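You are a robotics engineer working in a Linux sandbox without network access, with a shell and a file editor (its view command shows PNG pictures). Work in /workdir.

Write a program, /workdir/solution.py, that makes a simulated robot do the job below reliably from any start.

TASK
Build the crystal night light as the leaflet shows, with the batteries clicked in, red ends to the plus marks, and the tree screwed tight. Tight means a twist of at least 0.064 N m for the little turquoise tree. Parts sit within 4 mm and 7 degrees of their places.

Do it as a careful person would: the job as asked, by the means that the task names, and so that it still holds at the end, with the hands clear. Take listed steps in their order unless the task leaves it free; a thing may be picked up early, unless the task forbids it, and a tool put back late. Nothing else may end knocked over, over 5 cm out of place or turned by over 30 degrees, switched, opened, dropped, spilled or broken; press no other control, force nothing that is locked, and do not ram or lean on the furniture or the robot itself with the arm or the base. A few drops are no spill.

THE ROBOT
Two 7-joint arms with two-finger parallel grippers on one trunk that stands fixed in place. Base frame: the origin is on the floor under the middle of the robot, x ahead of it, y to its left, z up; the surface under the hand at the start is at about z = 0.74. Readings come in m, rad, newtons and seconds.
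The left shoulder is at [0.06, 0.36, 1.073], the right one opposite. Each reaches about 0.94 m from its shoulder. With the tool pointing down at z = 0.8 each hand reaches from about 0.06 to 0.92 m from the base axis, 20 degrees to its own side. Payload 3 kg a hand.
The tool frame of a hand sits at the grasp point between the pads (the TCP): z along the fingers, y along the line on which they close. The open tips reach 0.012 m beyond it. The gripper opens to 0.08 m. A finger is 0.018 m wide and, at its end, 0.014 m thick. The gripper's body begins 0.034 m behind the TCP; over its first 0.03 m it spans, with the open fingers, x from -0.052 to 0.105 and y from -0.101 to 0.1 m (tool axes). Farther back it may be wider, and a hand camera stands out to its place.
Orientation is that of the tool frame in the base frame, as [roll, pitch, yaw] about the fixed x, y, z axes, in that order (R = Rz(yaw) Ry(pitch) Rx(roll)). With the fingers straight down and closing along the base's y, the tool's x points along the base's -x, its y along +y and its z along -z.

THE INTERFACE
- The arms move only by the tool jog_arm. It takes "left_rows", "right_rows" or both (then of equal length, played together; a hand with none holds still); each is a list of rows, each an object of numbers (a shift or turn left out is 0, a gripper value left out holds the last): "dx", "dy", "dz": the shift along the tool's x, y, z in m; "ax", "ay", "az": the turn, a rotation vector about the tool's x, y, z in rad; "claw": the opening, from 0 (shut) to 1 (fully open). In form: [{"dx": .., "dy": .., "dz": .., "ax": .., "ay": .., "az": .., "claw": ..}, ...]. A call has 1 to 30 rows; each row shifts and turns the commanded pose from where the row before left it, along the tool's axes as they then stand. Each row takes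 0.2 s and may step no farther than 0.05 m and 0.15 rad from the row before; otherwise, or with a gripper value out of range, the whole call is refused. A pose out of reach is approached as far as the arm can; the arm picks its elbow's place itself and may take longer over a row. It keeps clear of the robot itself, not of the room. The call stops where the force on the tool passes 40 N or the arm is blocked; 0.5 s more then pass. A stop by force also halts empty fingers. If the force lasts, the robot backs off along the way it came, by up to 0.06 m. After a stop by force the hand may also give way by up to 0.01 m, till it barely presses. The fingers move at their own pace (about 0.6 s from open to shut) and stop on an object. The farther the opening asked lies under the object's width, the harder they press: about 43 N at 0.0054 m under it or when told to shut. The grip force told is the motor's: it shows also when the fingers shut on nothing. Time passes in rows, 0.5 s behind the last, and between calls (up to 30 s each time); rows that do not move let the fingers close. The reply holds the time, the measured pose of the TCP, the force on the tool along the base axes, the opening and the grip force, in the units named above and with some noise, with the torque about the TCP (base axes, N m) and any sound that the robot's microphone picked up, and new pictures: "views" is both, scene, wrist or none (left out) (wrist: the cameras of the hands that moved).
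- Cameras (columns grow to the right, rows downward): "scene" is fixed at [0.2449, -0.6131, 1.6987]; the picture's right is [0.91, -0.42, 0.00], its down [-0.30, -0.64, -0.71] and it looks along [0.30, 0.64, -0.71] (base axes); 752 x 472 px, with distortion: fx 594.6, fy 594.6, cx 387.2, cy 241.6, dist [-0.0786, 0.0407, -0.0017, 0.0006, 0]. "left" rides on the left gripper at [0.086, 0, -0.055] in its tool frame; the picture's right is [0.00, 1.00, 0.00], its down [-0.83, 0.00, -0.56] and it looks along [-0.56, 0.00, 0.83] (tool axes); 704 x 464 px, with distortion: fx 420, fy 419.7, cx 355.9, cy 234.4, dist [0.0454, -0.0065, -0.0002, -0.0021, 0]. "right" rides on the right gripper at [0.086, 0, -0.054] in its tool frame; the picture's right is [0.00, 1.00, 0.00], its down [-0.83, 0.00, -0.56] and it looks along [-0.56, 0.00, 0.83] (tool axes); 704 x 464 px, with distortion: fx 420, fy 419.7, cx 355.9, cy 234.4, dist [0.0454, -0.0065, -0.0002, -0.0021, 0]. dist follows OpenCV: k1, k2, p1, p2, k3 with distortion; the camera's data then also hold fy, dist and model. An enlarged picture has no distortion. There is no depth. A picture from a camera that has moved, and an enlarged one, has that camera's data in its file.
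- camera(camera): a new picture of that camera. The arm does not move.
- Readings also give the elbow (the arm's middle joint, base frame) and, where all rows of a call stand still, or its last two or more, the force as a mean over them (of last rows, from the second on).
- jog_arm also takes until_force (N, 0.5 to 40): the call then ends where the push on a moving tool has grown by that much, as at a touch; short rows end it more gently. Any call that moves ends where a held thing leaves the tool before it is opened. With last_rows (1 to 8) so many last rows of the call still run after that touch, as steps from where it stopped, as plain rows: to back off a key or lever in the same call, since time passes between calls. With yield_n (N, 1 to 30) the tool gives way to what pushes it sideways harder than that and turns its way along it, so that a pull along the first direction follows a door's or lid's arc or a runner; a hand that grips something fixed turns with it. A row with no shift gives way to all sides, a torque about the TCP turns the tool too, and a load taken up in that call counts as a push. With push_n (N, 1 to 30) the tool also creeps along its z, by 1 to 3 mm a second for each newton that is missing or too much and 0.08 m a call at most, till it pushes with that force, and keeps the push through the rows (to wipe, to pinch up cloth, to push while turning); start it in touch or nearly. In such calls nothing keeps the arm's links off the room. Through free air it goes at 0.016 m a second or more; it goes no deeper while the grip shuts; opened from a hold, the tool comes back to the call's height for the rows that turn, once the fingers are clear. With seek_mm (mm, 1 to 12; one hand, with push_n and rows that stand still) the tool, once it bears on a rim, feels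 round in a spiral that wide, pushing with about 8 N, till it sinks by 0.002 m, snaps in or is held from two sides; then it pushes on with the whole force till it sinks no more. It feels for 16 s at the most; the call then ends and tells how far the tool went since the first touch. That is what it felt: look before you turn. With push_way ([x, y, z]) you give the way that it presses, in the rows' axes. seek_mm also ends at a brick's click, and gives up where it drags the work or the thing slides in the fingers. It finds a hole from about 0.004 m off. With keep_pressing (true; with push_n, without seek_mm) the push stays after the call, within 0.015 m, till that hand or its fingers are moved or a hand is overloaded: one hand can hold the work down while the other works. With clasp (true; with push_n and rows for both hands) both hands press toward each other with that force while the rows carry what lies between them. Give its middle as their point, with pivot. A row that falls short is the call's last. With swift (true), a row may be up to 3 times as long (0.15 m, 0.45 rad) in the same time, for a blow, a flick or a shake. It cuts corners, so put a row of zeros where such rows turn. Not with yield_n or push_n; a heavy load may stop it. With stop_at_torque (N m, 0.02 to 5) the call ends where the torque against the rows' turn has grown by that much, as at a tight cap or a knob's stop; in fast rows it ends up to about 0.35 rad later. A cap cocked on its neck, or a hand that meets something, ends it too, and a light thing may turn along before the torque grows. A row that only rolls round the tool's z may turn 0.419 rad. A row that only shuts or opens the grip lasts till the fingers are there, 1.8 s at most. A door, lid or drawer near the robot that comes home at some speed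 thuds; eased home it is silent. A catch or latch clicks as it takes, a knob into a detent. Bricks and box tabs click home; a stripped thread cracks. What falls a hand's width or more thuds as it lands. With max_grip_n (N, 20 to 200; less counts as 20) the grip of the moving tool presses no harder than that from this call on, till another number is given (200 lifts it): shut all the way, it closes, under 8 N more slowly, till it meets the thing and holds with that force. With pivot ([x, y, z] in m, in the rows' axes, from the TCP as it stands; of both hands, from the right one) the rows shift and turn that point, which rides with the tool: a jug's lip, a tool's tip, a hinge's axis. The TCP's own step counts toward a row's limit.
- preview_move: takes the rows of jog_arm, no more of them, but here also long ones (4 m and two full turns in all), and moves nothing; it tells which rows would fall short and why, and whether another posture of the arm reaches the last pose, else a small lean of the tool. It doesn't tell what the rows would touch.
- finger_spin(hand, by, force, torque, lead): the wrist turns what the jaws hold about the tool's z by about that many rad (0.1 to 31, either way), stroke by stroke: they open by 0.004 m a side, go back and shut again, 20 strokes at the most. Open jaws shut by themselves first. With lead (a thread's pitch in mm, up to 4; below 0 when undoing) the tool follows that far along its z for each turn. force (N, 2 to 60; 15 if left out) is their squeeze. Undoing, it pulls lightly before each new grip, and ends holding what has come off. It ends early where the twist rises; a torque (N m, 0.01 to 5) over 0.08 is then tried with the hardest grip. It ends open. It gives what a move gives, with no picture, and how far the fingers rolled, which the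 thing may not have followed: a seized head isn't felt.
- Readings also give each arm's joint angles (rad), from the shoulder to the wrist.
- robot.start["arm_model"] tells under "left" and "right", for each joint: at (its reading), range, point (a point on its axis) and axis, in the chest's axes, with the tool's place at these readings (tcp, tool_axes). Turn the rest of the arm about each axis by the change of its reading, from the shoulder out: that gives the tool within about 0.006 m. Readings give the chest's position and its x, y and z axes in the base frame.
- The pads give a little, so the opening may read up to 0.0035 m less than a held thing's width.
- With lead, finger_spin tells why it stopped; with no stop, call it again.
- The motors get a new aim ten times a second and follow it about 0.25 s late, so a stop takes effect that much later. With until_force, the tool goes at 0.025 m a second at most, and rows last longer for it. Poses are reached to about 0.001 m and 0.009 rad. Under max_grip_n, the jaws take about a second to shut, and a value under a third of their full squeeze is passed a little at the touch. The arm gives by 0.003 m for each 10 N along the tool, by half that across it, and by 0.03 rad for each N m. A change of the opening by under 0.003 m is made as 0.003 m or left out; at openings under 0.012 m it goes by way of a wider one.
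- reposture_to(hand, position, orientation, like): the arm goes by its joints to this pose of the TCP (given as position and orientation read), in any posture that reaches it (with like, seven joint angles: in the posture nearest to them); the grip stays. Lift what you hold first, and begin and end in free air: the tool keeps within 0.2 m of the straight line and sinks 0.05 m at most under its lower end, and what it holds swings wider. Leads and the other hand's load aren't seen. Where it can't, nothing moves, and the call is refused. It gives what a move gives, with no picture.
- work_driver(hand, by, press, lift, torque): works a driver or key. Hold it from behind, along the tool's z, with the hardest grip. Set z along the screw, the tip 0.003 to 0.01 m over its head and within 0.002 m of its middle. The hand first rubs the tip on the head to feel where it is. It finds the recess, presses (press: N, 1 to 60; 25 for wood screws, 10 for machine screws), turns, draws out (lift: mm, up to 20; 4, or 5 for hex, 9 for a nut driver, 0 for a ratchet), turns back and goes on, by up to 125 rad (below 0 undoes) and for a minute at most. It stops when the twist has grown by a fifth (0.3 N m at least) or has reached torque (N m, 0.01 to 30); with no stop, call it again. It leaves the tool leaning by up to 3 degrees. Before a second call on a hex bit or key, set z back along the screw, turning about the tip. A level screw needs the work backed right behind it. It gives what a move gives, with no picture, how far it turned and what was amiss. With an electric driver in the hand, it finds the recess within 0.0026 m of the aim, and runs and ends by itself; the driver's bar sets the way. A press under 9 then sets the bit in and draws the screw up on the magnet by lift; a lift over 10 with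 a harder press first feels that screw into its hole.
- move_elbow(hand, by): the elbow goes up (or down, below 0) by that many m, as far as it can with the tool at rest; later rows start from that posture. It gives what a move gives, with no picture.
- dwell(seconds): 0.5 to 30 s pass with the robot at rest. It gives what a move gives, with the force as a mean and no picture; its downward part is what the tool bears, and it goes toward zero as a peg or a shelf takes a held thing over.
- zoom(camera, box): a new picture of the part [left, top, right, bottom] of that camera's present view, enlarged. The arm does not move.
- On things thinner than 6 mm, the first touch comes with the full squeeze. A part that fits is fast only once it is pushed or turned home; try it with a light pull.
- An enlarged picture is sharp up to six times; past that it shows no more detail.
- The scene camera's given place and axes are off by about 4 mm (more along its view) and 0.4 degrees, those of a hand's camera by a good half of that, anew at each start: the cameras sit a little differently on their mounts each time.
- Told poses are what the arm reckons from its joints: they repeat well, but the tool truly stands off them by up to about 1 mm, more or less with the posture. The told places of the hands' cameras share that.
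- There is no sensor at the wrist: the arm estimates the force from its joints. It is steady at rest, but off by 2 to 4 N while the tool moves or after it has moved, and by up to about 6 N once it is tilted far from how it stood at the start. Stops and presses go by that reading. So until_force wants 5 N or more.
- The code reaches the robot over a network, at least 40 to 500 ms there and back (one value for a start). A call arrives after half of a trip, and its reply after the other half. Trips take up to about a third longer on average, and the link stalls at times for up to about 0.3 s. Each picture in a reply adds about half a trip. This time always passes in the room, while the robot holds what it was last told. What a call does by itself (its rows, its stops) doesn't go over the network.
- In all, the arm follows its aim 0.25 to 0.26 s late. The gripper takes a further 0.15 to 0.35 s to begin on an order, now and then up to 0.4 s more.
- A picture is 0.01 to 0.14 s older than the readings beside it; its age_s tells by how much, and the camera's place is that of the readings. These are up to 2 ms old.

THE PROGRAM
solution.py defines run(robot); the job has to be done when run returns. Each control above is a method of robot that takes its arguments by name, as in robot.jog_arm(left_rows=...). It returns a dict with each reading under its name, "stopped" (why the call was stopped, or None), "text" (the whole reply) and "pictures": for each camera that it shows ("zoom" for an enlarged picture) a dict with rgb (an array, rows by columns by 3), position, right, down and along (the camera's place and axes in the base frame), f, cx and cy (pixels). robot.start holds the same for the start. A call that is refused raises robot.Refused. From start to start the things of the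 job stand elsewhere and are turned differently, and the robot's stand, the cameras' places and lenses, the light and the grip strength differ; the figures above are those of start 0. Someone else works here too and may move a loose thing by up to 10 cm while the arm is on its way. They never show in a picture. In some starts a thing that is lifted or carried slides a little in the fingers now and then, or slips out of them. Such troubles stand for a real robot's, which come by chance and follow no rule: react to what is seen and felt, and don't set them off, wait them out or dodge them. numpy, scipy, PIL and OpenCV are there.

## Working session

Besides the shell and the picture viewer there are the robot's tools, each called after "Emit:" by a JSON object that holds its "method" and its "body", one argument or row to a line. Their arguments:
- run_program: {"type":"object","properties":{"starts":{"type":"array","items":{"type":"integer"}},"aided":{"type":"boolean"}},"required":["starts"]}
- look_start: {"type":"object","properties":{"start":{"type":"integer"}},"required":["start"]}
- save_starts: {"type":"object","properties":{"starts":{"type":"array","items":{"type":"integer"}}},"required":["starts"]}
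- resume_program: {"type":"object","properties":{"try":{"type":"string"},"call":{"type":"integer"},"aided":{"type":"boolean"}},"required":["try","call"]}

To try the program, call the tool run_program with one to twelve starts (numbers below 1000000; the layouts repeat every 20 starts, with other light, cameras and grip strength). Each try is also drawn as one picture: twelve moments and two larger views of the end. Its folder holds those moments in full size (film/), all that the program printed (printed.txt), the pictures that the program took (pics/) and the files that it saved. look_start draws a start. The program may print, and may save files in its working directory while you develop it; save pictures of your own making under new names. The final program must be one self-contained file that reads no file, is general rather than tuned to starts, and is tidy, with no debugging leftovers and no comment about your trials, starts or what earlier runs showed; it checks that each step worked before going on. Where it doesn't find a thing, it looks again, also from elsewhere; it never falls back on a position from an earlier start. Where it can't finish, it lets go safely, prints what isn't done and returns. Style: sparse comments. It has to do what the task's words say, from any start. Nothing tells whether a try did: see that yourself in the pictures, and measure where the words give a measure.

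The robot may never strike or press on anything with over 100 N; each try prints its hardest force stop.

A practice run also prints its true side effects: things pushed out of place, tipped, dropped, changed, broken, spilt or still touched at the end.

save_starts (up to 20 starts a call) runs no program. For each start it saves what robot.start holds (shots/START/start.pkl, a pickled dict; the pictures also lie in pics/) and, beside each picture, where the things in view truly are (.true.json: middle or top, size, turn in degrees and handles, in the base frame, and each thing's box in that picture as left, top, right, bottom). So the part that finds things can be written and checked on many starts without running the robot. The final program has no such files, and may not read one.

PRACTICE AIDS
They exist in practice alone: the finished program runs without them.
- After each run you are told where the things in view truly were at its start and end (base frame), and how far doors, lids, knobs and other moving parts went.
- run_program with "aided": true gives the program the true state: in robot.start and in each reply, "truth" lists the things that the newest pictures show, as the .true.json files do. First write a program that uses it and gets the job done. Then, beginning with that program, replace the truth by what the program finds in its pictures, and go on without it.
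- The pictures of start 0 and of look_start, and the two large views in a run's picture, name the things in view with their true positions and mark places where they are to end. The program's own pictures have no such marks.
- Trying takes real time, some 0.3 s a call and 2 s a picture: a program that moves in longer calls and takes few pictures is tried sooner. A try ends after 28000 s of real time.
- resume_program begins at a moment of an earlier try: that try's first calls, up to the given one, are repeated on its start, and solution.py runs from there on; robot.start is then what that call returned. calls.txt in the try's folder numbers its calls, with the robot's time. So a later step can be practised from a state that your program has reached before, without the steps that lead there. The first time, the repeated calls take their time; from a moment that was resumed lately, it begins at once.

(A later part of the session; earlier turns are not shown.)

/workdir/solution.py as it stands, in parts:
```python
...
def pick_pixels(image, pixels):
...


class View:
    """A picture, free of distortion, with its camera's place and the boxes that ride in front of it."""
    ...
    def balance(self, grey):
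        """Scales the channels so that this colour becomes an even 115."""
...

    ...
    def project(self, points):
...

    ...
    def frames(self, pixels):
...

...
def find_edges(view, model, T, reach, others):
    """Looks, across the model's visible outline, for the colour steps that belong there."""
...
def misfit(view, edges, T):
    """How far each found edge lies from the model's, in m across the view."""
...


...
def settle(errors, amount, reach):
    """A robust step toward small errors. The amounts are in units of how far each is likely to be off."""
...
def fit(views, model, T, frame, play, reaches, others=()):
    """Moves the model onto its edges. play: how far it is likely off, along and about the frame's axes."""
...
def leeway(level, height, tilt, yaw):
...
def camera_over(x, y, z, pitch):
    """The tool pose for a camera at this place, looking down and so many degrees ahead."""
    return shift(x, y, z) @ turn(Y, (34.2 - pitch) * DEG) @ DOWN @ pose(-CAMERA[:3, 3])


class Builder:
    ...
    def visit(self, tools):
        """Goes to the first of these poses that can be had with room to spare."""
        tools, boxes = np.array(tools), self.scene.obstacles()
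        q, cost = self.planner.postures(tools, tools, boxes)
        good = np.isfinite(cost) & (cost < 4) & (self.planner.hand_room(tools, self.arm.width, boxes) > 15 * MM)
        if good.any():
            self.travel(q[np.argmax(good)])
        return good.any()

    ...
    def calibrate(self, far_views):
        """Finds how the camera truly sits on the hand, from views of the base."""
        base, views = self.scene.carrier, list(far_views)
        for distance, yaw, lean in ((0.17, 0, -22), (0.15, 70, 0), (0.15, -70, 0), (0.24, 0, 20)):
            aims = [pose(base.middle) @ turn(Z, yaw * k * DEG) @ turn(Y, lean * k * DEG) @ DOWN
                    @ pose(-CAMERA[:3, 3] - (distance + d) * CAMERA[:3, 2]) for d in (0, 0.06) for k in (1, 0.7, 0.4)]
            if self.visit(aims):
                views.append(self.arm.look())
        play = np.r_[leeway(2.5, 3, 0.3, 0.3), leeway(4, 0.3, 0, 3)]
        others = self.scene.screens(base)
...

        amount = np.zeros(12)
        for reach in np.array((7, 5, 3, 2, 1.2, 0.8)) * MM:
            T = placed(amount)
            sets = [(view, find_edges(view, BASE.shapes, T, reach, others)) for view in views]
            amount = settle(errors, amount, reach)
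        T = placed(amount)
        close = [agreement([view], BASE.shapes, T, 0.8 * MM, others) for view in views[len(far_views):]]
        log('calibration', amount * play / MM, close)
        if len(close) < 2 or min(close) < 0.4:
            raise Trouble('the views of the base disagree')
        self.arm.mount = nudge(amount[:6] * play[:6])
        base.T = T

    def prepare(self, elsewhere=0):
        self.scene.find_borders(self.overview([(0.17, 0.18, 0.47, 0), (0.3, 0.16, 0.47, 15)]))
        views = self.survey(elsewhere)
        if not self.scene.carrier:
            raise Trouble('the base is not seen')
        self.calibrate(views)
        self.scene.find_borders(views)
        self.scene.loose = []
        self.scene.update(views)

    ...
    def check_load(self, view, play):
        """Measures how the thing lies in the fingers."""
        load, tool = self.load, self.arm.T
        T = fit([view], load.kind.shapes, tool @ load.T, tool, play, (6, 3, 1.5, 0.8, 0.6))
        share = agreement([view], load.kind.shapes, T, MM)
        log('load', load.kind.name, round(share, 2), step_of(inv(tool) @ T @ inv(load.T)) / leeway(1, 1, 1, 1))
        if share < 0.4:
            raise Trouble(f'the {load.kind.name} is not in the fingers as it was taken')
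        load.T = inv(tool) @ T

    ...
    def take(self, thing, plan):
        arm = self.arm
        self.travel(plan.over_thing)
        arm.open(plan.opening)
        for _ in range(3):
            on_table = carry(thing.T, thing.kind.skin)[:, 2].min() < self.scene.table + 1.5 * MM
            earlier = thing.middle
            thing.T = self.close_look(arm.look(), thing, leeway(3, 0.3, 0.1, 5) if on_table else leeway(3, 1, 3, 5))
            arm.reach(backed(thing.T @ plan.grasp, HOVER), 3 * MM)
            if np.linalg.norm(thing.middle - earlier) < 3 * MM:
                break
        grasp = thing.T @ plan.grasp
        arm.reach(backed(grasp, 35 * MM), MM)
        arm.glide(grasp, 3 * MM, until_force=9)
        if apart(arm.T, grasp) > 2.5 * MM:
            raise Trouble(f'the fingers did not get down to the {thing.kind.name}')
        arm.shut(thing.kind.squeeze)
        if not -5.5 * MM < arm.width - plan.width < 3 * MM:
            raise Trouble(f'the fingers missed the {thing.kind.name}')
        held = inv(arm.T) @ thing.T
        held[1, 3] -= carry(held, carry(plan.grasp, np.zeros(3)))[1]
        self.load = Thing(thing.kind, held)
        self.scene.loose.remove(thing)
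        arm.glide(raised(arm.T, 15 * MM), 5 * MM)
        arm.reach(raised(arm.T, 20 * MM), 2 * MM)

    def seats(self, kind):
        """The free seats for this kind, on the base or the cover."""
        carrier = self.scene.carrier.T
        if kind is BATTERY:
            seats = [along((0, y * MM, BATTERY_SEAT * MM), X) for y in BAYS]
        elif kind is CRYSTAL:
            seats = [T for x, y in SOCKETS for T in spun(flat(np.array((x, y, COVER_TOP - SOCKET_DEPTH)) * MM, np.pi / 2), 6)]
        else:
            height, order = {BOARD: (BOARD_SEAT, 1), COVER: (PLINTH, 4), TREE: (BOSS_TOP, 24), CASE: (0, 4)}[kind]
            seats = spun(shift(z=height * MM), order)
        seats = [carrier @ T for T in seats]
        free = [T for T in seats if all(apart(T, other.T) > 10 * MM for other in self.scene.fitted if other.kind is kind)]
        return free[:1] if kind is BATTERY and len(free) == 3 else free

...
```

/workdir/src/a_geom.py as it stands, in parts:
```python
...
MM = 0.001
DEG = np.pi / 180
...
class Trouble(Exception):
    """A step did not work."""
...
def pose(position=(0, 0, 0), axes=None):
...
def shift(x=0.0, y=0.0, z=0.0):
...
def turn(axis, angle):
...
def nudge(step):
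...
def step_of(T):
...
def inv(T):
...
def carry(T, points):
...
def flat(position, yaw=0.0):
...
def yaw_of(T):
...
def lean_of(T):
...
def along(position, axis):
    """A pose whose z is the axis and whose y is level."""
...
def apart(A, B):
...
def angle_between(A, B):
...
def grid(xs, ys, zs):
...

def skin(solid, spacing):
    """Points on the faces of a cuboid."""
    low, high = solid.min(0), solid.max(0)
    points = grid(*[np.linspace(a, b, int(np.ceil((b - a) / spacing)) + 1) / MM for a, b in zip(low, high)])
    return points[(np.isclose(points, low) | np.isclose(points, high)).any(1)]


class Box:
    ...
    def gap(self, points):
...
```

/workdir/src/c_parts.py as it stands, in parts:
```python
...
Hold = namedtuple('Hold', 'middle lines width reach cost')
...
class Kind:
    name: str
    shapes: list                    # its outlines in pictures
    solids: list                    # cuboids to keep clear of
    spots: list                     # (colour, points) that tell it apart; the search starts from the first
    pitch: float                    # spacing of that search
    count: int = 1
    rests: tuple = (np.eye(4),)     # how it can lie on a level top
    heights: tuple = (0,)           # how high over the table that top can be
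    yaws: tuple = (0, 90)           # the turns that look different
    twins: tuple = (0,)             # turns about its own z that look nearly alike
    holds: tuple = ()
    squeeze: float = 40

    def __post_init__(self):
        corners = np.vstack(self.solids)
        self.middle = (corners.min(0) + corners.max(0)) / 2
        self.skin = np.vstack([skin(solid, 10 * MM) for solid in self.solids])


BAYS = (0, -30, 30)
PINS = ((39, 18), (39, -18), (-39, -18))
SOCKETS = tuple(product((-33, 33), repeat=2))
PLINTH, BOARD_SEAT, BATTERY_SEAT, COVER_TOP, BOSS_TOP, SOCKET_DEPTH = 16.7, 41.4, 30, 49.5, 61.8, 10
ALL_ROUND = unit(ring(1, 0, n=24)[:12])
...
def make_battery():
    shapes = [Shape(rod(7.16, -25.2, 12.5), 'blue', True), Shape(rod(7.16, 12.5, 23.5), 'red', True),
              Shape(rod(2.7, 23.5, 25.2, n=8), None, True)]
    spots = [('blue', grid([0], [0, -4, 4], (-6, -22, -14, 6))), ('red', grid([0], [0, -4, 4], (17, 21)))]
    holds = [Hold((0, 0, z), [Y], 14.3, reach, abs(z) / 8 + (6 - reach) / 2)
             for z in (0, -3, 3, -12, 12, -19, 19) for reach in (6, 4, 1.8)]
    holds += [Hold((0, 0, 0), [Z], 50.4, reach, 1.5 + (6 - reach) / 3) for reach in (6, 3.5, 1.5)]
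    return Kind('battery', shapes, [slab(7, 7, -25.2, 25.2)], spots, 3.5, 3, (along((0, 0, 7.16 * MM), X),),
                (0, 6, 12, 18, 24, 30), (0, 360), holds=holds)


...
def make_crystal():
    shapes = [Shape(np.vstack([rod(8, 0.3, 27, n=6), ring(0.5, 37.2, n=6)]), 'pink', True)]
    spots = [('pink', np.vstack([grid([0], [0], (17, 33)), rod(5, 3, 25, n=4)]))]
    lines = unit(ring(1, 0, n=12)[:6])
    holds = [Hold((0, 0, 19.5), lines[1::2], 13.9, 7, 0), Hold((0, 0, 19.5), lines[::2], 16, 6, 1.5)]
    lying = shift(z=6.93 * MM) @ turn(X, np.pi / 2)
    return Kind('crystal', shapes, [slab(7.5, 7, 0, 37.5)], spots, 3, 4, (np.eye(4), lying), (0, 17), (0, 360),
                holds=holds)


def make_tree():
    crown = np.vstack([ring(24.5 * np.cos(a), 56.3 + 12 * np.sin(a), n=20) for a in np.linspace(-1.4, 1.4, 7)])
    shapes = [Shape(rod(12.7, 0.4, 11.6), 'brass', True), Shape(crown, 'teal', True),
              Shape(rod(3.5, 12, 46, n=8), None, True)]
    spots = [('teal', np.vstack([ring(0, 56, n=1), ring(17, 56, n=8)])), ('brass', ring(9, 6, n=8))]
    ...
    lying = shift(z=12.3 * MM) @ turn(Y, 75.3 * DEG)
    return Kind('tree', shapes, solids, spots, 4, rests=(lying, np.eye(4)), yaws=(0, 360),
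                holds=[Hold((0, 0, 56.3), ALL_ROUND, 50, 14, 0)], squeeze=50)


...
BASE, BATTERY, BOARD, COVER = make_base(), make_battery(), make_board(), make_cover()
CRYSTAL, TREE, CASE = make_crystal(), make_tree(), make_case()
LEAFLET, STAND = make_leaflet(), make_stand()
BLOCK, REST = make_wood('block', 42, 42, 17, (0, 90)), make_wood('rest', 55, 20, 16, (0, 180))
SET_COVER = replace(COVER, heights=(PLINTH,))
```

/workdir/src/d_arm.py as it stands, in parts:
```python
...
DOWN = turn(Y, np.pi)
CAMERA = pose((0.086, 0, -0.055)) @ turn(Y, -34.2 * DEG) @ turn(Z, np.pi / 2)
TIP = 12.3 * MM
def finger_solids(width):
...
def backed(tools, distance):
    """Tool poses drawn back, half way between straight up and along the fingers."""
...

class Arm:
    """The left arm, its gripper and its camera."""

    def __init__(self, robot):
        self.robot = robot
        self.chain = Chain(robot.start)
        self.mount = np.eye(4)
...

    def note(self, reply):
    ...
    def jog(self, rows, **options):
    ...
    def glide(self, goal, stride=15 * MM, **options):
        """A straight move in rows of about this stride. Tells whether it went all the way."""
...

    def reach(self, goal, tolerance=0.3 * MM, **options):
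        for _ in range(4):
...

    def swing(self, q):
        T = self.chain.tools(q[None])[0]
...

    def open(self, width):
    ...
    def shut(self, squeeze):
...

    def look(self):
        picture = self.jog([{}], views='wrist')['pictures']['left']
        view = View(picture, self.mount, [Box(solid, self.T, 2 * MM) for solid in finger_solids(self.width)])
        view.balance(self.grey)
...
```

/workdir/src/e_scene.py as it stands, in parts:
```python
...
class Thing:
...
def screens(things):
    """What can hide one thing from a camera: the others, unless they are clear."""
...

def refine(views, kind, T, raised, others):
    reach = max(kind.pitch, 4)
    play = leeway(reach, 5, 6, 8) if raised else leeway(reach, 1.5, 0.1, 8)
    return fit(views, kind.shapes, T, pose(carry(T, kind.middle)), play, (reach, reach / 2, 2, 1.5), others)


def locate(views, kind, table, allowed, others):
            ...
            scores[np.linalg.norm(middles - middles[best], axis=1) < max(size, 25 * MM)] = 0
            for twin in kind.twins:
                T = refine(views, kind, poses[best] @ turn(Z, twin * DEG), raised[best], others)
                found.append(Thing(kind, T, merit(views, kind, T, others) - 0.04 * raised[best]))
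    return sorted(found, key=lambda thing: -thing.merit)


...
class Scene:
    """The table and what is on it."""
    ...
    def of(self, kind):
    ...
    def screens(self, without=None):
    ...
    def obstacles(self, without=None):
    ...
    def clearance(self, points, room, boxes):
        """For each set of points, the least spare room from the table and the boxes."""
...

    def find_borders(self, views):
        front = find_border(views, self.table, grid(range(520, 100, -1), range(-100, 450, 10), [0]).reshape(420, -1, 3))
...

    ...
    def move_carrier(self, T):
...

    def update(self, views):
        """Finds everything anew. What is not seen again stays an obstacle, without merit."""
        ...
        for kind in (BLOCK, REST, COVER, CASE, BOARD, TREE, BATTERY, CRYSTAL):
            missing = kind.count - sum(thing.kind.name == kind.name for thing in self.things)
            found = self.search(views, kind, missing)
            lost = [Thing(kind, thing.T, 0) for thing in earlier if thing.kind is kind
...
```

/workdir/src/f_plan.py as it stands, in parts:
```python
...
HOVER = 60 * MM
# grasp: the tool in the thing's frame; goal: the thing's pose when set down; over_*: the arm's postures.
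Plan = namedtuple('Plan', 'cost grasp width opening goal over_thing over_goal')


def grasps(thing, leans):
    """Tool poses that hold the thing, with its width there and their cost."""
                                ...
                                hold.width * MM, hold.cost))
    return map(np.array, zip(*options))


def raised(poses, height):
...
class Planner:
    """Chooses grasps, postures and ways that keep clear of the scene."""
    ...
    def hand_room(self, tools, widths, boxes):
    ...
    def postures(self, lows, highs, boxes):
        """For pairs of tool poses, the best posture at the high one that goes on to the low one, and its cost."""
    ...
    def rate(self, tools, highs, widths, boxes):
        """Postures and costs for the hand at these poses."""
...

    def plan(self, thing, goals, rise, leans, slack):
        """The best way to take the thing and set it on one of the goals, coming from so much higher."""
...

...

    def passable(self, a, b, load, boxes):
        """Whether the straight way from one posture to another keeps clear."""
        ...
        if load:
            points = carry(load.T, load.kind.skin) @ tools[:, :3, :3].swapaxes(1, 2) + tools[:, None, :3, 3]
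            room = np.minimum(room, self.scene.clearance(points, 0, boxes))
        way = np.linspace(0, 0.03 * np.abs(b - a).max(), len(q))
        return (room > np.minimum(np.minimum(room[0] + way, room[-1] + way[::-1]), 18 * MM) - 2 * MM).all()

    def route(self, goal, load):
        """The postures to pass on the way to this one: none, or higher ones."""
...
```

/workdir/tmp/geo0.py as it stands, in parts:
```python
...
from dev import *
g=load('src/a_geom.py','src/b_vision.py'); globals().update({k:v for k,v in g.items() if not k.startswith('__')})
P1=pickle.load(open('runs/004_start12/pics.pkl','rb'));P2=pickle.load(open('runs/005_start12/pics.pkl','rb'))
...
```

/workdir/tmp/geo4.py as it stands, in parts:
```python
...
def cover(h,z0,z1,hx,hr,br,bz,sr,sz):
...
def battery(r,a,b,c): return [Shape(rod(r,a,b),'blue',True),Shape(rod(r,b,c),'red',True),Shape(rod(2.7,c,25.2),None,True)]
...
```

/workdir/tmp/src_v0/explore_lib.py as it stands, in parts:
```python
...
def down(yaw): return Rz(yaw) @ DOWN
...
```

View /workdir/tmp/m.jpg

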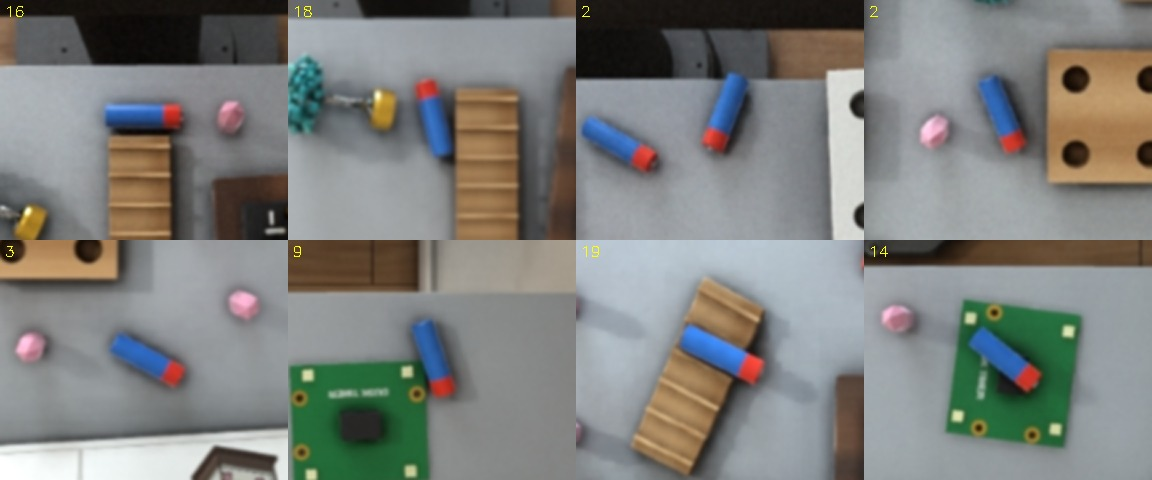

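```bash
cd /workdir; python - <<'EOF'
import re
def sub(f,a,b,n=1):
    s=open(f).read(); assert a in s,(f,a); open(f,'w').write(s.replace(a,b,n))
# parts
f='src/c_parts.py'
sub(f,"    holds: tuple = ()\n    squeeze: float = 40\n","    holds: tuple = ()\n    squeeze: float = 40\n    is_round: bool = False\n")
sub(f,"""    holds += [Hold((0, 0, 0), [Z], 50.4, reach, 1.5 + (6 - reach) / 3) for reach in (6, 3.5, 1.5)]""",
"""    holds += [Hold((0, y, 0), [Z], 50.4, reach, 1.5 + abs(y) / 5 + (6 - reach) / 3) for y in (0, -5, 5) for reach in (6, 3)]""")
sub(f,"(0, 6, 12, 18, 24, 30), (0, 360), holds=holds)","(0, 6, 12, 18, 24, 30), (0, 360), holds=holds, squeeze=60, is_round=True)")
sub(f,"""(np.eye(4), lying), (0, 17), (0, 360),
                holds=holds)""","""(np.eye(4), lying), (0, 17), (0, 360),
                (0, 20, 40), holds)""")
sub(f,"""rests=(lying, np.eye(4)), yaws=(0, 360),
                holds=[Hold((0, 0, 56.3), ALL_ROUND, 50, 14, 0)], squeeze=50)""","""rests=(np.eye(4), lying), yaws=(0, 360),
                holds=[Hold((0, 0, 56.3), ALL_ROUND, 50, 14, 0)], squeeze=50, is_round=True)""")
sub(f,"""        self.skin = np.vstack([skin(solid, 10 * MM) for solid in self.solids])
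""","""        self.skin = np.vstack([skin(solid, 10 * MM) for solid in self.solids])

    def lookalikes(self, T):
        return [T @ turn(Z, twin * DEG) for twin in (self.twins if lean_of(T) < 0.5 else (0,))]
""")
# scene
f='src/e_scene.py'
sub(f,"""def refine(views, kind, T, raised, others):
    reach = max(kind.pitch, 4)
    play = leeway(reach, 5, 6, 8) if raised else leeway(reach, 1.5, 0.1, 8)
    return fit(views, kind.shapes, T, pose(carry(T, kind.middle)), play, (reach, reach / 2, 2, 1.5), others)
""","""def refine(views, kind, T, raised, others, finest=(2, 1.5)):
    reach = max(kind.pitch, 4)
    play = leeway(reach, 5, 6, 8) if raised else leeway(reach, 0, 0, 8)
    T = fit(views, kind.shapes, T, pose(carry(T, kind.middle)), play, (reach, reach / 2, *finest), others)
    return along(T[:3, 3], T[:3, 2]) if kind.is_round else T
""")
sub(f,"""            for twin in kind.twins:
                T = refine(views, kind, poses[best] @ turn(Z, twin * DEG), raised[best], others)
""","""            for T in kind.lookalikes(poses[best]):
                T = refine(views, kind, T, raised[best], others)
""")
sub(f,"""    def find_borders(self, views):""","""    def propped(self, thing):
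        \"\"\"Whether the thing may rest on another one.\"\"\"
        points = carry(thing.T, thing.kind.skin)
        return any(box.gap(points * (1, 1, 0) + (self.table + MM) * Z).min() < MM
                   for other in self.things if other is not thing and other.kind not in (LEAFLET, BATTERY, CRYSTAL, TREE)
                   and other.kind is not thing.kind for box in other.boxes())

    def find_borders(self, views):""")
# arm
f='src/d_arm.py'
s=open(f).read()
a=s.index("    def reach(self, goal"); b=s.index("    def swing")
s=s[:a]+'''    def reach(self, goal, tolerance=1.2 * MM, **options):
        for _ in range(3):
            if apart(self.T, goal) < tolerance and angle_between(self.T, goal) < 7 * tolerance:
                return
            if not self.glide(goal, **options):
                raise Trouble(f'the hand was stopped: {self.stopped}')
        if apart(self.T, goal) > 2 * MM + tolerance:
            raise Trouble('the arm fell short')

    def push(self, force, **options):
        """Presses straight down."""
        self.jog([{}] * 12, push_n=force, push_way=(-self.T[2, :3]).tolist(), **options)

'''+s[b:]
s=s.replace('''    def look(self):
        picture = self.jog([{}], views='wrist')['pictures']['left']
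        view = View(picture, self.mount, [Box(solid, self.T, 2 * MM) for solid in finger_solids(self.width)])''','''    def look(self):
        picture = self.jog([{}], views='wrist')['pictures']['left']
        view = View(picture, self.mount, [Box(solid, self.T, 2 * MM) for solid in finger_solids(self.width)])''')
s=s.replace("\n\n\n\nclass Arm","\n\n\nclass Arm")
open(f,'w').write(s)
sub('src/a_geom.py',"\n\n\n\ndef skin","\n\n\ndef skin")
# planner
f='src/f_plan.py'
s=open(f).read()
a=s.index("    def plan(self"); b=s.index("    def passable")
s=s[:a]+'''    def plan(self, thing, errand):
        """The best way to take the thing, so that it can then be set on one of the errand's goals."""
        boxes = self.scene.obstacles(thing)
        tools, widths, cost = grasps(thing, errand.leans)
        if not len(tools) or not errand.goals:
            return None
        tools, widths, cost = np.tile(tools, (2, 1, 1)), np.tile(widths, 2), np.r_[cost, cost + 1.5]
        openings = np.minimum(widths + np.repeat((16 * MM, 5 * MM), len(widths) // 2), 0.08)
        starts, extra = self.rate(tools, backed(tools, HOVER), openings, boxes)
        cost = cost + extra
        order = np.argsort(cost)[:np.isfinite(cost).sum()]
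        best = None
        for batch in np.array_split(order, len(order) // 16 + 1):
            if not len(batch) or best and best.cost < cost[batch[0]] + 1.5:
                break
            i, j = np.array(list(product(batch, range(len(errand.goals))))).T
            held = inv(thing.T) @ tools[i]
            ends = np.array(errand.goals)[j] @ held
            stops, extra = self.rate(ends, raised(ends, errand.rise), widths[i] + errand.slack, boxes)
            total = cost[i] + extra + 0.15 * np.abs(stops - starts[i]).sum(1)
            k = np.argmin(total)
            if total[k] < (best.cost if best else np.inf):
                best = Plan(total[k], held[k], widths[i[k]], openings[i[k]], starts[i[k]])
        return best

    def delivery(self, load, errand):
        """The best goal for the thing in the fingers, and the posture over it."""
        if not errand.goals:
            return None
        ends = np.array(errand.goals) @ inv(load.T)
        widths = np.full(len(ends), self.arm.width + errand.slack)
        stops, cost = self.rate(ends, raised(ends, errand.rise), widths, self.scene.obstacles())
        k = np.argmin(cost + 0.15 * np.abs(stops - self.arm.q).sum(1))
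        return (errand.goals[k], stops[k]) if np.isfinite(cost[k]) else None

    def free_spots(self, thing, radius, count=3):
        """The roomiest places on the table for the thing, those near it first."""
        scene = self.scene
        spots = grid(range(70, 420, 12), range(-650, -120, 12), [5]) + (scene.front, scene.left, scene.table)
        boxes = [box for other in scene.things if other is not thing for box in other.boxes()]
        gaps = np.array([box.gap(spots) for box in boxes]) - radius
        tall = np.array([max(box.corners[:, 2].max() - scene.table - 0.04, 0) for box in boxes])
        room = (gaps - 0.4 * tall[:, None]).min(0)
        cramped = np.maximum(0.33 - np.linalg.norm((spots - self.chain.points[0])[:, :2], axis=1), 0)
        score = np.minimum(room, 0.035) - 0.03 * np.linalg.norm(spots - thing.middle, axis=1) - 0.3 * cramped
        score[(gaps.min(0) < 8 * MM) | (spots[:, 0] < scene.front + radius + 0.03)] = -1
        chosen = []
        while len(chosen) < count and score.max() > -1:
            chosen.append(spots[np.argmax(score)] - 5 * MM * Z)
            score[np.linalg.norm(spots - chosen[-1], axis=1) < 0.06] = -1
        return chosen

    def load_room(self, tools, load, boxes):
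        points = carry(load.T, load.kind.skin) @ tools[:, :3, :3].swapaxes(1, 2) + tools[:, None, :3, 3]
        return self.scene.clearance(points, 0, boxes)

'''+s[b:]
s=s.replace('''            points = carry(load.T, load.kind.skin) @ tools[:, :3, :3].swapaxes(1, 2) + tools[:, None, :3, 3]
            room = np.minimum(room, self.scene.clearance(points, 0, boxes))
''','''            room = np.minimum(room, self.load_room(tools, load, boxes))
''')
s=s.replace('''# grasp: the tool in the thing's frame; goal: the thing's pose when set down; over_*: the arm's postures.
Plan = namedtuple('Plan', 'cost grasp width opening goal over_thing over_goal')
''','''# goals: poses for the thing; rise: how high over them it arrives; slack: how far the fingers open there.
Errand = namedtuple('Errand', 'goals rise leans slack')
# grasp: the tool in the thing's frame; posture: that of the arm over the thing.
Plan = namedtuple('Plan', 'cost grasp width opening posture')
''')
s=s.replace("    return map(np.array, zip(*options))","    return [np.array([option[k] for option in options]) for k in range(3)]")
open(f,'w').write(s)
EOF
cat > src/g_build.py <<'EOF'


# ---------------------------------------------------------------- the job

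# Heights over the seat in mm: where a part arrives, where it can first touch, and from where on it may sit tight.
# Then the force that presses it home, and how far the fingers open to leave it.
Fitting = namedtuple('Fitting', 'over entry snug push slack')
FITTINGS = {BATTERY: Fitting(38, 12, 7.5, 15, 0), BOARD: Fitting(35, 7, 2.5, 12, 12), COVER: Fitting(60, 26, 2.5, 12, 12),
            CRYSTAL: Fitting(45, 10, 6, 12, 10), TREE: Fitting(45, 10, 5, 5, 12), CASE: Fitting(150, 50, 3, 8, 12)}
STEPS = [BATTERY] * 3 + [BOARD, COVER] + [CRYSTAL] * 4 + [TREE, CASE]
SLIGHT_LEANS = (0, -10, 10, -20, 20)
STEEP_LEANS = (-55, -48, -40, -32, -24, 24, 32, 40, 48, 55)


def spun(T, order):
    return [T @ turn(Z, 2 * np.pi * k / order) for k in range(order)]


def camera_over(x, y, z, pitch):
    """The tool pose for a camera at this place, looking down and so many degrees ahead."""
    return shift(x, y, z) @ turn(Y, (34.2 - pitch) * DEG) @ DOWN @ pose(-CAMERA[:3, 3])


class Builder:
    def __init__(self, robot):
        self.robot = robot
        self.arm = Arm(robot)
        self.scene = Scene()
        self.planner = Planner(self.arm, self.scene)
        self.load = None
        self.load_width = 0.0

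    # ---- moving and looking

    def carried(self):
        return Thing(self.load.kind, self.arm.T @ self.load.T)

    def travel(self, q):
        for stop in self.planner.route(q, self.load):
            self.arm.swing(stop)
            self.check_grip()

    def visit(self, tools):
        """Goes to the first of these poses that can be had with room to spare."""
        tools, boxes = np.array(tools), self.scene.obstacles()
        q, cost = self.planner.postures(tools, tools, boxes)
        good = (cost < 4) & (self.planner.hand_room(tools, self.arm.width, boxes) > 15 * MM)
        if self.load:
            good &= self.planner.load_room(tools, self.load, boxes) > 20 * MM
        if good.any():
            self.travel(q[np.argmax(good)])
        return good.any()

    def overview(self, stations):
        scene, views = self.scene, []
        corner = np.array([scene.front, scene.left, scene.table])
        for ahead, aside, height, pitch in stations:
            if self.visit([camera_over(*corner + (ahead + d, -aside, height), pitch - 150 * min(d, 0))
                           for d in (0, 0.04, -0.04, -0.08, -0.12)]):
                view = self.arm.look(screens([self.carried()]) if self.load else [])
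                pixels = view.project(grid(range(50, 400, 8), range(-600, -30, 8), [0]) + corner)
                pixels = pixels[view.frames(pixels) & pick_pixels(view.clear, pixels)]
                grey = np.median(pick_pixels(view.rgb, pixels), 0)
                view.balance(grey)
                self.arm.grey = self.arm.grey * grey / grey.mean()
                views.append(view)
        return views

    def survey(self, elsewhere=0):
        stations = np.array([(0.13, 0.24, 0.48, 12), (0.3, 0.2, 0.48, 18), (0.27, 0.52, 0.48, 12), (0.13, 0.58, 0.48, 12)])
        stations += np.array([(0, 0, 0, 0), (0.06, 0.07, -0.06, -8), (-0.03, -0.04, 0.05, 0)])[elsewhere % 3]
        if abs(self.arm.T[1, 3] - self.scene.left) > 0.4:
            stations = stations[::-1]
        views = self.overview(stations)
        self.scene.update(views, self.load)
        return views

    def calibrate(self, far_views):
        """Finds how the camera truly sits on the hand, from views of the base."""
        base, views = self.scene.carrier, list(far_views)
        for distance, yaw, lean in ((0.17, 0, -22), (0.15, 70, 0), (0.15, -70, 0), (0.24, 0, 20)):
            aims = [pose(base.middle) @ turn(Z, yaw * k * DEG) @ turn(Y, lean * k * DEG) @ DOWN
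                    @ pose(-CAMERA[:3, 3] - (distance + d) * CAMERA[:3, 2]) for d in (0, 0.06) for k in (1, 0.7, 0.4)]
            if self.visit(aims):
                views.append(self.arm.look())
        play = np.r_[leeway(2.5, 3, 0.3, 0.3), leeway(4, 0, 0, 3)]
        others = self.scene.screens(base)

        def placed(a):
            for view in views:
                view.T = view.told @ nudge(a[:6] * play[:6])
            return base.T @ nudge(a[6:] * play[6:])

        def errors(a):
            T = placed(a)
            return np.concatenate([misfit(view, edges, T)[edges.found] for view, edges in sets])

        amount = np.zeros(12)
        for reach in np.array((7, 5, 3, 2, 1.2, 0.8)) * MM:
            T = placed(amount)
            sets = [(view, find_edges(view, BASE.shapes, T, reach, others)) for view in views]
            amount = settle(errors, amount, reach)
        T = placed(amount)
        close = [agreement([view], BASE.shapes, T, 0.8 * MM, others) for view in views[len(far_views):]]
        log('calibration', amount * play / MM, np.array(close))
        if len(close) < 2 or min(close) < 0.4:
            raise Trouble('the views of the base disagree')
        self.arm.mount = nudge(amount[:6] * play[:6])
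        base.T = T

    def prepare(self, elsewhere=0):
        self.scene.find_borders(self.overview([(0.17, 0.18, 0.47, 0), (0.3, 0.16, 0.47, 15)]))
        views = self.survey(elsewhere)
        if not self.scene.carrier:
            raise Trouble('the base is not seen')
        self.calibrate(views)
        self.scene.find_borders(views)
        self.scene.loose = []
        self.scene.update(views)

    def inspect(self, views, thing):
        """Corrects a loose thing's pose from close views."""
        kind, others, propped = thing.kind, self.scene.screens(thing), self.scene.propped(thing)
        poses = [refine(views, kind, T, propped, others, (1.5, 0.8, 0.6)) for T in kind.lookalikes(thing.T)]
        shares = [agreement(views, kind.shapes, T, 0.5 * MM, others) for T in poses]
        T = poses[np.argmax(shares)]
        log('inspect', kind.name, propped, np.array(shares), change(thing, T))
        if max(shares) < 0.35:
            thing.merit = 0
            raise Trouble(f'the {kind.name} is not where it was')
        thing.T = T

    def check_carrier(self, view, slack):
        carrier = self.scene.carrier
        others = self.scene.screens(carrier) + (screens([self.carried()]) if self.load else [])
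        T = fit([view], carrier.kind.shapes, carrier.T, carrier.T, leeway(slack, 0, 0, slack),
                (2 * slack, slack, 1, 0.6), others)
        share = agreement([view], carrier.kind.shapes, T, MM, others)
        log('carrier', round(share, 2), change(carrier, T))
        if share < 0.4:
            raise Trouble(f'the {carrier.kind.name} is not where it was')
        self.scene.move_carrier(T)

    def check_grip(self):
        if self.load and self.arm.width < self.load_width - 6 * MM:
            thing, self.load = self.carried(), None
            raise Trouble(f'the {thing.kind.name} slipped out of the fingers')

    def check_load(self, view):
        """Measures how the thing lies in the fingers."""
        self.check_grip()
        load, tool = self.load, self.arm.T
        play = np.array([3 * MM, 0.5 * MM, 1.5 * MM, 0.5 * DEG, 4 * DEG, 1.5 * DEG])
        T = fit([view], load.kind.shapes, tool @ load.T, tool, play, (6, 3, 1.5, 0.8, 0.6))
        share = agreement([view], load.kind.shapes, T, MM)
        log('load', load.kind.name, round(share, 2), step_of(inv(tool) @ T @ inv(load.T)) / leeway(1, 1, 1, 1))
        if share < 0.4:
            raise Trouble(f'the {load.kind.name} is not in the fingers as it was taken')
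        load.T = inv(tool) @ T

    # ---- what to move where

    def due(self):
        done = [thing.kind.name for thing in self.scene.fitted + [self.scene.carrier]]
        return next((kind for k, kind in enumerate(STEPS) if done.count(kind.name) <= STEPS[:k].count(kind)), None)

    def seats(self, kind):
        """The free seats for this kind, on the base or the cover."""
        if kind is BATTERY:
            seats = [along((0, y * MM, BATTERY_SEAT * MM), X) for y in BAYS]
        elif kind is CRYSTAL:
            seats = [T for x, y in SOCKETS for T in spun(flat(np.array((x, y, COVER_TOP - SOCKET_DEPTH)) * MM, np.pi / 2), 6)]
        else:
            height, order = {BOARD: (BOARD_SEAT, 1), COVER: (PLINTH, 4), TREE: (BOSS_TOP, 24), CASE: (-PLINTH + PLINTH, 4)}[kind]
            seats = spun(shift(z=height * MM), order)
        seats = [self.scene.carrier.T @ T for T in seats]
        free = [T for T in seats if all(apart(T, other.T) > 10 * MM for other in self.scene.fitted if other.kind is kind)]
        return free[:1] if kind is BATTERY and len(free) == 3 else free

    def to_seat(self, thing):
        fitting, lying = FITTINGS[thing.kind], lean_of(thing.T) > 0.5
        leans = {TREE: () if lying else (0,), CRYSTAL: STEEP_LEANS if lying else SLIGHT_LEANS}.get(thing.kind, SLIGHT_LEANS)
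        return Errand(self.seats(thing.kind), fitting.over * MM, leans, fitting.slack * MM)

    def to_table(self, thing):
        """Errands that leave the thing in a roomy place, standing rather than lying."""
        for rest in thing.kind.rests:
            middle = carry(rest, thing.kind.middle) * (1, 1, 0)
            radius = np.linalg.norm((carry(rest, thing.kind.skin) - middle)[:, :2], axis=1).max()
            goals = [T @ pose(-middle) @ rest for spot in self.planner.free_spots(thing, radius) for T in spun(pose(spot), 12)]
            tipping = abs(lean_of(rest) - lean_of(thing.T)) > 0.5
            yield Errand(goals, 45 * MM, STEEP_LEANS if tipping else SLIGHT_LEANS, 12 * MM)

    def choose(self, kind):
        """A thing to take and its errand: the part that is due, or else one that is in its way."""
        def planned(things, errands):
            plans = [(self.planner.plan(thing, errand), thing, errand) for thing in things for errand in errands(thing)]
            return min((p for p in plans if p[0]), key=lambda p: p[0].cost, default=None)

        def aside(thing):
            return next(([errand] for errand in self.to_table(thing) if self.planner.plan(thing, errand)), [])

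        def for_itself():
            return planned(wanted, lambda thing: [self.to_seat(thing)]) or planned(wanted, aside)

        wanted = [thing for thing in self.scene.of(kind) if thing.merit]
        if not wanted:
            raise Trouble(f'no {kind.name} is seen')
        choice = for_itself()
        neighbours = [other for other in self.scene.loose if other.kind.holds and other.merit and other not in wanted]
        neighbours.sort(key=lambda other: min(box.gap(thing.middle) for thing in wanted for box in other.boxes()))
        for other in [] if choice else neighbours[:4]:
            self.scene.loose.remove(other)
            freed = for_itself()
            self.scene.loose.append(other)
            choice = freed and planned([other], aside)
            if choice:
                break
        if not choice:
            raise Trouble(f'the hand cannot get at the {kind.name}')
        return choice

    # ---- handling

    def take(self, plan, thing, errand):
        arm = self.arm
        for _ in range(3):
            log('== take', thing.kind.name, round(plan.cost, 1), thing.middle / MM, 'lean', round(180 - lean_of(thing.T @ plan.grasp) / DEG), plan.width, plan.opening)
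            self.travel(plan.posture)
            arm.open(plan.opening)
            views, expected = [arm.look()], thing.T
            self.inspect(views, thing)
            if apart(thing.T, expected) < 2.5 * MM and angle_between(thing.T, expected) < 4 * DEG:
                break
            plan = self.planner.plan(thing, errand)
            if not plan:
                raise Trouble(f'the hand cannot get at the {thing.kind.name}')
        else:
            raise Trouble(f'the {thing.kind.name} does not keep its place')
        arm.reach(backed(thing.T @ plan.grasp, 27 * MM), stride=6 * MM)
        self.inspect(views + [arm.look()], thing)
        grasp = thing.T @ plan.grasp
        arm.glide(backed(grasp, 16 * MM), 3 * MM, until_force=9)
        arm.glide(grasp, 2.5 * MM, until_force=9)
        if apart(arm.T, grasp) > 2.5 * MM:
            raise Trouble(f'the fingers did not get down to the {thing.kind.name}')
        arm.shut(thing.kind.squeeze)
        if not -5.5 * MM < arm.width - plan.width < 3 * MM:
            arm.open(plan.opening)
            raise Trouble(f'the fingers missed the {thing.kind.name}')
        held = inv(arm.T) @ thing.T
        held[1, 3] -= carry(held, plan.grasp[:3, 3])[1]
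        self.load, self.load_width = Thing(thing.kind, held), arm.width
        self.scene.loose.remove(thing)
        arm.glide(raised(arm.T, 15 * MM), 4 * MM)
        self.check_grip()
        arm.reach(raised(arm.T, 25 * MM), 3 * MM)
        self.check_load(arm.look())

    def let_go(self, slack):
        arm = self.arm
        arm.open(arm.width + max(slack, 4.5 * MM))
        thing, self.load = self.carried(), None
        clear = backed(arm.T, HOVER)
        arm.glide(backed(arm.T, 20 * MM), 4 * MM)
        arm.reach(clear, 3 * MM)
        return thing

    def set_down(self, goal):
        arm = self.arm
        self.check_load(arm.look())
        home = goal @ inv(self.load.T)
        arm.reach(raised(home, 25 * MM))
        arm.glide(raised(home, -2.5 * MM), 1.2 * MM, until_force=6)
        self.check_grip()
        thing = self.let_go(12 * MM)
        thing.T = goal
        self.scene.loose.append(thing)
        self.inspect([arm.look()], thing)

    def line_up(self, place):
        """Brings the load right over its place on the carrier, by sight of both."""
        fitting = FITTINGS[self.load.kind]
        for height, slack in ((fitting.over, 3), (fitting.entry + 8, 1)):
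            self.arm.reach(raised(self.scene.carrier.T @ place @ inv(self.load.T), height * MM), stride=8 * MM)
            view = self.arm.look()
            self.check_load(view)
            self.check_carrier(view, slack)

    def insert(self, seat):
        arm, kind = self.arm, self.load.kind
        fitting, home = FITTINGS[kind], OFFSET(kind) @ seat @ inv(self.load.T)
        for height in (fitting.entry + 5, fitting.entry + 2, -1.5):
            free = arm.glide(raised(home, height * MM), 1.3 * MM, until_force=7)
            log('height', (arm.T[:3, 3] - home[:3, 3]) / MM)
            if not free:
                break
        self.check_grip()
        if arm.T[2, 3] - home[2, 3] > fitting.snug * MM:
            arm.push(fitting.push, seek_mm=3)
        else:
            arm.push(fitting.push)
        log('height', (arm.T[:3, 3] - home[:3, 3]) / MM)

    def click_in(self, battery):
        arm = self.arm
        top = pose(battery.middle + (7.16 * MM + TIP) * Z, arm.T[:3, :3])
        top[:3, 3] = battery.middle + 7.16 * MM * Z - TIP * top[:3, 2]
        arm.shut(40)
        arm.reach(raised(top, 15 * MM))
        arm.glide(top, 1.3 * MM, until_force=7)
        log('top', (arm.T[:3, 3] - top[:3, 3]) / MM)
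        arm.push(30)
        log('top', (arm.T[:3, 3] - top[:3, 3]) / MM)
        arm.reach(raised(top, 50 * MM), 3 * MM)
        arm.open(0.04)

    def screw_tight(self):
        self.arm.note(self.robot.finger_spin(hand='left', by=25.0, force=20.0, torque=0.09, lead=1.0))

    def install(self, seat):
        kind, scene = self.load.kind, self.scene
        place = inv(scene.carrier.T) @ seat
        self.line_up(place)
        self.insert(scene.carrier.T @ place)
        if kind is TREE:
            self.screw_tight()
        thing = self.let_go(FITTINGS[kind].slack * MM)
        thing.T = scene.carrier.T @ place
        if kind is BATTERY:
            self.click_in(thing)
        view = self.arm.look()
        scene.fitted.append(thing)
        T = refine([view], kind, thing.T, True, scene.screens(thing), (1.5, 0.8, 0.6))
        log('seated', kind.name, round(agreement([view], kind.shapes, T, MM, scene.screens(thing)), 2), change(thing, T))
        if kind is COVER:
            scene.fitted[-1], scene.carrier = scene.carrier, Thing(SET_COVER, thing.T)

    def deliver(self):
        thing = self.carried()
        straight = thing.kind is not TREE or lean_of(self.load.T) > 170 * DEG
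        way = thing.kind is self.due() and straight and self.planner.delivery(self.load, self.to_seat(thing))
        if way:
            self.travel(way[1])
            return self.install(way[0])
        for errand in self.to_table(thing):
            way = self.planner.delivery(self.load, errand)
            if way:
                self.travel(way[1])
                return self.set_down(way[0])
        raise Trouble(f'there is no place for the {thing.kind.name}')

    def advance(self):
        if self.load:
            self.deliver()
        else:
            self.take(*self.choose(self.due()))
EOF
python - <<'EOF'
def sub(f,a,b,n=1):
    s=open(f).read(); assert a in s,(f,a); open(f,'w').write(s.replace(a,b,n))
sub('/workdir/src/g_build.py',"CASE: (-PLINTH + PLINTH, 4)","CASE: (0, 4)")
sub('/workdir/src/d_arm.py','''    def look(self):
        picture = self.jog([{}], views='wrist')['pictures']['left']
        view = View(picture, self.mount, [Box(solid, self.T, 2 * MM) for solid in finger_solids(self.width)])''','''    def look(self, blockers=()):
        picture = self.jog([{}], views='wrist')['pictures']['left']
        fingers = [Box(solid, self.T, 2 * MM) for solid in finger_solids(self.width)]
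        view = View(picture, self.mount, [*fingers, *blockers])''')
sub('/workdir/src/e_scene.py',"def update(self, views):","def update(self, views, load=None):")
sub('/workdir/src/e_scene.py',"for thing in self.things)\n            found","for thing in self.things + [load] if thing)\n            found")
EOF
cat > src/w_debug.py <<'EOF'

import pickle, time, re, base64, traceback
np.set_printoptions(precision=1, suppress=True, linewidth=200)
DBG = dict(calls=0, truth={}, n=0, b=None, pics=0)
KINDS = dict(BASE=BASE, BATTERY=BATTERY, BOARD=BOARD, COVER=COVER, CRYSTAL=CRYSTAL, TREE=TREE, CASE=CASE, LEAFLET=LEAFLET, STAND=STAND, BLOCK=BLOCK, REST=REST, SET_COVER=SET_COVER)
KEY = {v: k for k, v in KINDS.items()}
def log(*a): print(f"[{DBG['calls']}]", *[np.array2string(x, precision=2) if isinstance(x, np.ndarray) else x for x in a])
def change(thing, T): return step_of(inv(pose(thing.middle)) @ T @ inv(thing.T) @ pose(thing.middle)) / leeway(1, 1, 1, 1)
def OFFSET(kind): return np.eye(4)
NAMES = {'base': 'weighted lamp base', 'battery': 'blue battery', 'board': 'green lamp board', 'cover': 'lamp cover', 'crystal': 'rose quartz crystal', 'tree': 'little turquoise tree', 'case': 'clear case', 'block': 'crystal block', 'rest': 'battery rest'}
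class Spy:
    def __init__(self, robot): self.r = robot; self.start = robot.start; self.Refused = robot.Refused
    def __getattr__(self, name):
        def call(**k):
            if DBG['b'] is not None: CK[DBG['calls']] = dump(DBG['b'])
            DBG['calls'] += 1
            try: r = getattr(self.r, name)(**k)
            except self.r.Refused as e:
                log(name, 'REFUSED', str(e)[:300]); raise
            if r.get('truth'): DBG['truth'] = r['truth']
            if 'left_position' in r:
                lines = [l for l in r['text'].split('\n') if l.strip() and not re.match(r'(time_s|left_|right_|chest|truth|picture|stopped|left joint|right joint)', l.strip())]
                opts = ' '.join(f'{a[:5]}={v}' for a, v in k.items() if a not in ('left_rows', 'position', 'orientation', 'like', 'hand', 'push_way'))
                dq = np.abs(np.array(r['left_joint angles']) - k['like']).max() if 'like' in k else 0
                st = re.sub(r'the force on the tool changed.*', 'touch', (r['stopped'] or '').replace('stopped in ', '').replace(' (left hand)', ''))
                print(f"  {DBG['calls']} t={r['time_s']:.0f} {name[:3]} {len(k.get('left_rows', []))} {opts} p={np.array(r['left_position'])/MM} F={np.array(r['left_ft_force'])} w={r['left_width']/MM:.1f} g={r['left_grip_force']:.0f}", f'dq={dq:.2f}' if dq > 0.3 else '', st, ' '.join(lines)[:600])
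            return r
        return call
CK = {}
def dump(b):
    f = lambda t: t and (KEY[t.kind], t.T.tolist(), float(t.merit))
    s = b.scene
    return dict(mount=b.arm.mount.tolist(), grey=b.arm.grey.tolist(), front=float(s.front), left=float(s.left), fixed=[f(t) for t in s.fixed], loose=[f(t) for t in s.loose], fitted=[f(t) for t in s.fitted], carrier=f(s.carrier), load=f(b.load), load_width=float(b.load_width))
def restore(b, d):
    f = lambda t: t and Thing(KINDS[t[0]], np.array(t[1]), t[2])
    s = b.scene
    b.arm.mount, b.arm.grey, s.front, s.left = np.array(d['mount']), np.array(d['grey']), d['front'], d['left']
    s.fixed, s.loose, s.fitted = ([f(t) for t in d[k]] for k in ('fixed', 'loose', 'fitted'))
    s.carrier, b.load, b.load_width = f(d['carrier']), f(d['load']), d['load_width']
def report(b, kinds=None):
    for t in b.scene.things:
        if kinds and t.kind.name not in kinds: continue
        tr = [x for x in DBG['truth'] or [] if x['name'] == NAMES.get(t.kind.name)]
        e = ''
        if tr:
            x = min(tr, key=lambda x: np.linalg.norm(t.middle - x['centre']))
            if np.linalg.norm(t.middle - x['centre']) < 0.02: e = f"err {(t.middle - x['centre'])/MM} yaw {x['yaw']} tilt {x['tilt']}"
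        print(f"     {t.kind.name} m={t.merit:.2f} {t.middle/MM} yaw {yaw_of(t.T)/DEG:.1f} lean {lean_of(t.T)/DEG:.1f}", e)
_agreement = agreement
def agreement(views, model, T, tolerance, others=()):
    a = _agreement(views, model, T, tolerance, others)
    if len(views) <= 2:
        v = views[-1]
        if not hasattr(v, 'name'):
            v.name = f"ov_{DBG['calls']:03d}_{DBG['n']}.jpg"; DBG['n'] += 1; v.marks = {}
        if a >= v.marks.get(id(model), (0,))[0]:
            e = find_edges(v, model, T, 2 * tolerance, others)
            v.marks[id(model)] = (a, v.project(carry(T, e.points)), e.found & (np.abs(misfit(v, e, T)) < tolerance))
        im = np.clip(v.rgb, 0, 255).astype(np.uint8)[..., ::-1].copy()
        for _, ps, ok in v.marks.values():
            for p, f in zip(ps, ok): cv2.circle(im, tuple(int(c) for c in p * 8), 8, (0, 255, 0) if f else (0, 0, 255), -1, cv2.LINE_AA, 3)
        cv2.imwrite(v.name, im)
    return a
RESUME = None
def begin(robot):
    b = Builder(Spy(robot))
    if RESUME: DBG['calls'] = RESUME[0]; restore(b, RESUME[1])
    DBG['b'] = b
    return b
def finish(b):
    CK[DBG['calls']] = dump(b); pickle.dump(CK, open('ck.pkl', 'wb')); print('\n' * 3 + '.' * 1500)
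EOF
cat > mk.py <<'EOF'
"""mk.py tail.py [run call]: builds solution.py (dev), optionally with the state before the call after `call` of that run."""
import sys, glob, pickle
s = ''.join(open(f).read() for f in sorted(glob.glob('/workdir/src/[a-w]_*.py')))
if len(sys.argv) > 2:
    d = glob.glob(f'/workdir/runs/{sys.argv[2]}*/ck.pkl'); assert len(d) == 1, d
    s = s.replace('RESUME = None', 'RESUME = ' + repr((int(sys.argv[3]), pickle.load(open(d[0], 'rb'))[int(sys.argv[3])])))
s += open(sys.argv[1]).read()
compile(s, 'solution.py', 'exec'); open('/workdir/solution.py', 'w').write(s)
EOF
rm src/x_exp1.py; cat > tmp/x_all.py <<'EOF'

def run(robot):
    b = begin(robot)
    try:
        if not RESUME:
            b.robot.reposture_to(hand='right', position=[0.38, -0.48, 1.12], orientation=[np.pi, 0, np.pi])
            b.prepare(); report(b)
        for _ in range(40):
            if not b.due(): break
            k = b.due().name; held = b.load
            b.advance()
            if held: report(b, (k, 'base'))
    except Exception:
        traceback.print_exc(file=__import__('sys').stdout)
    finish(b)
EOF
python mk.py tmp/x_all.py
```

```text
(no output)
```

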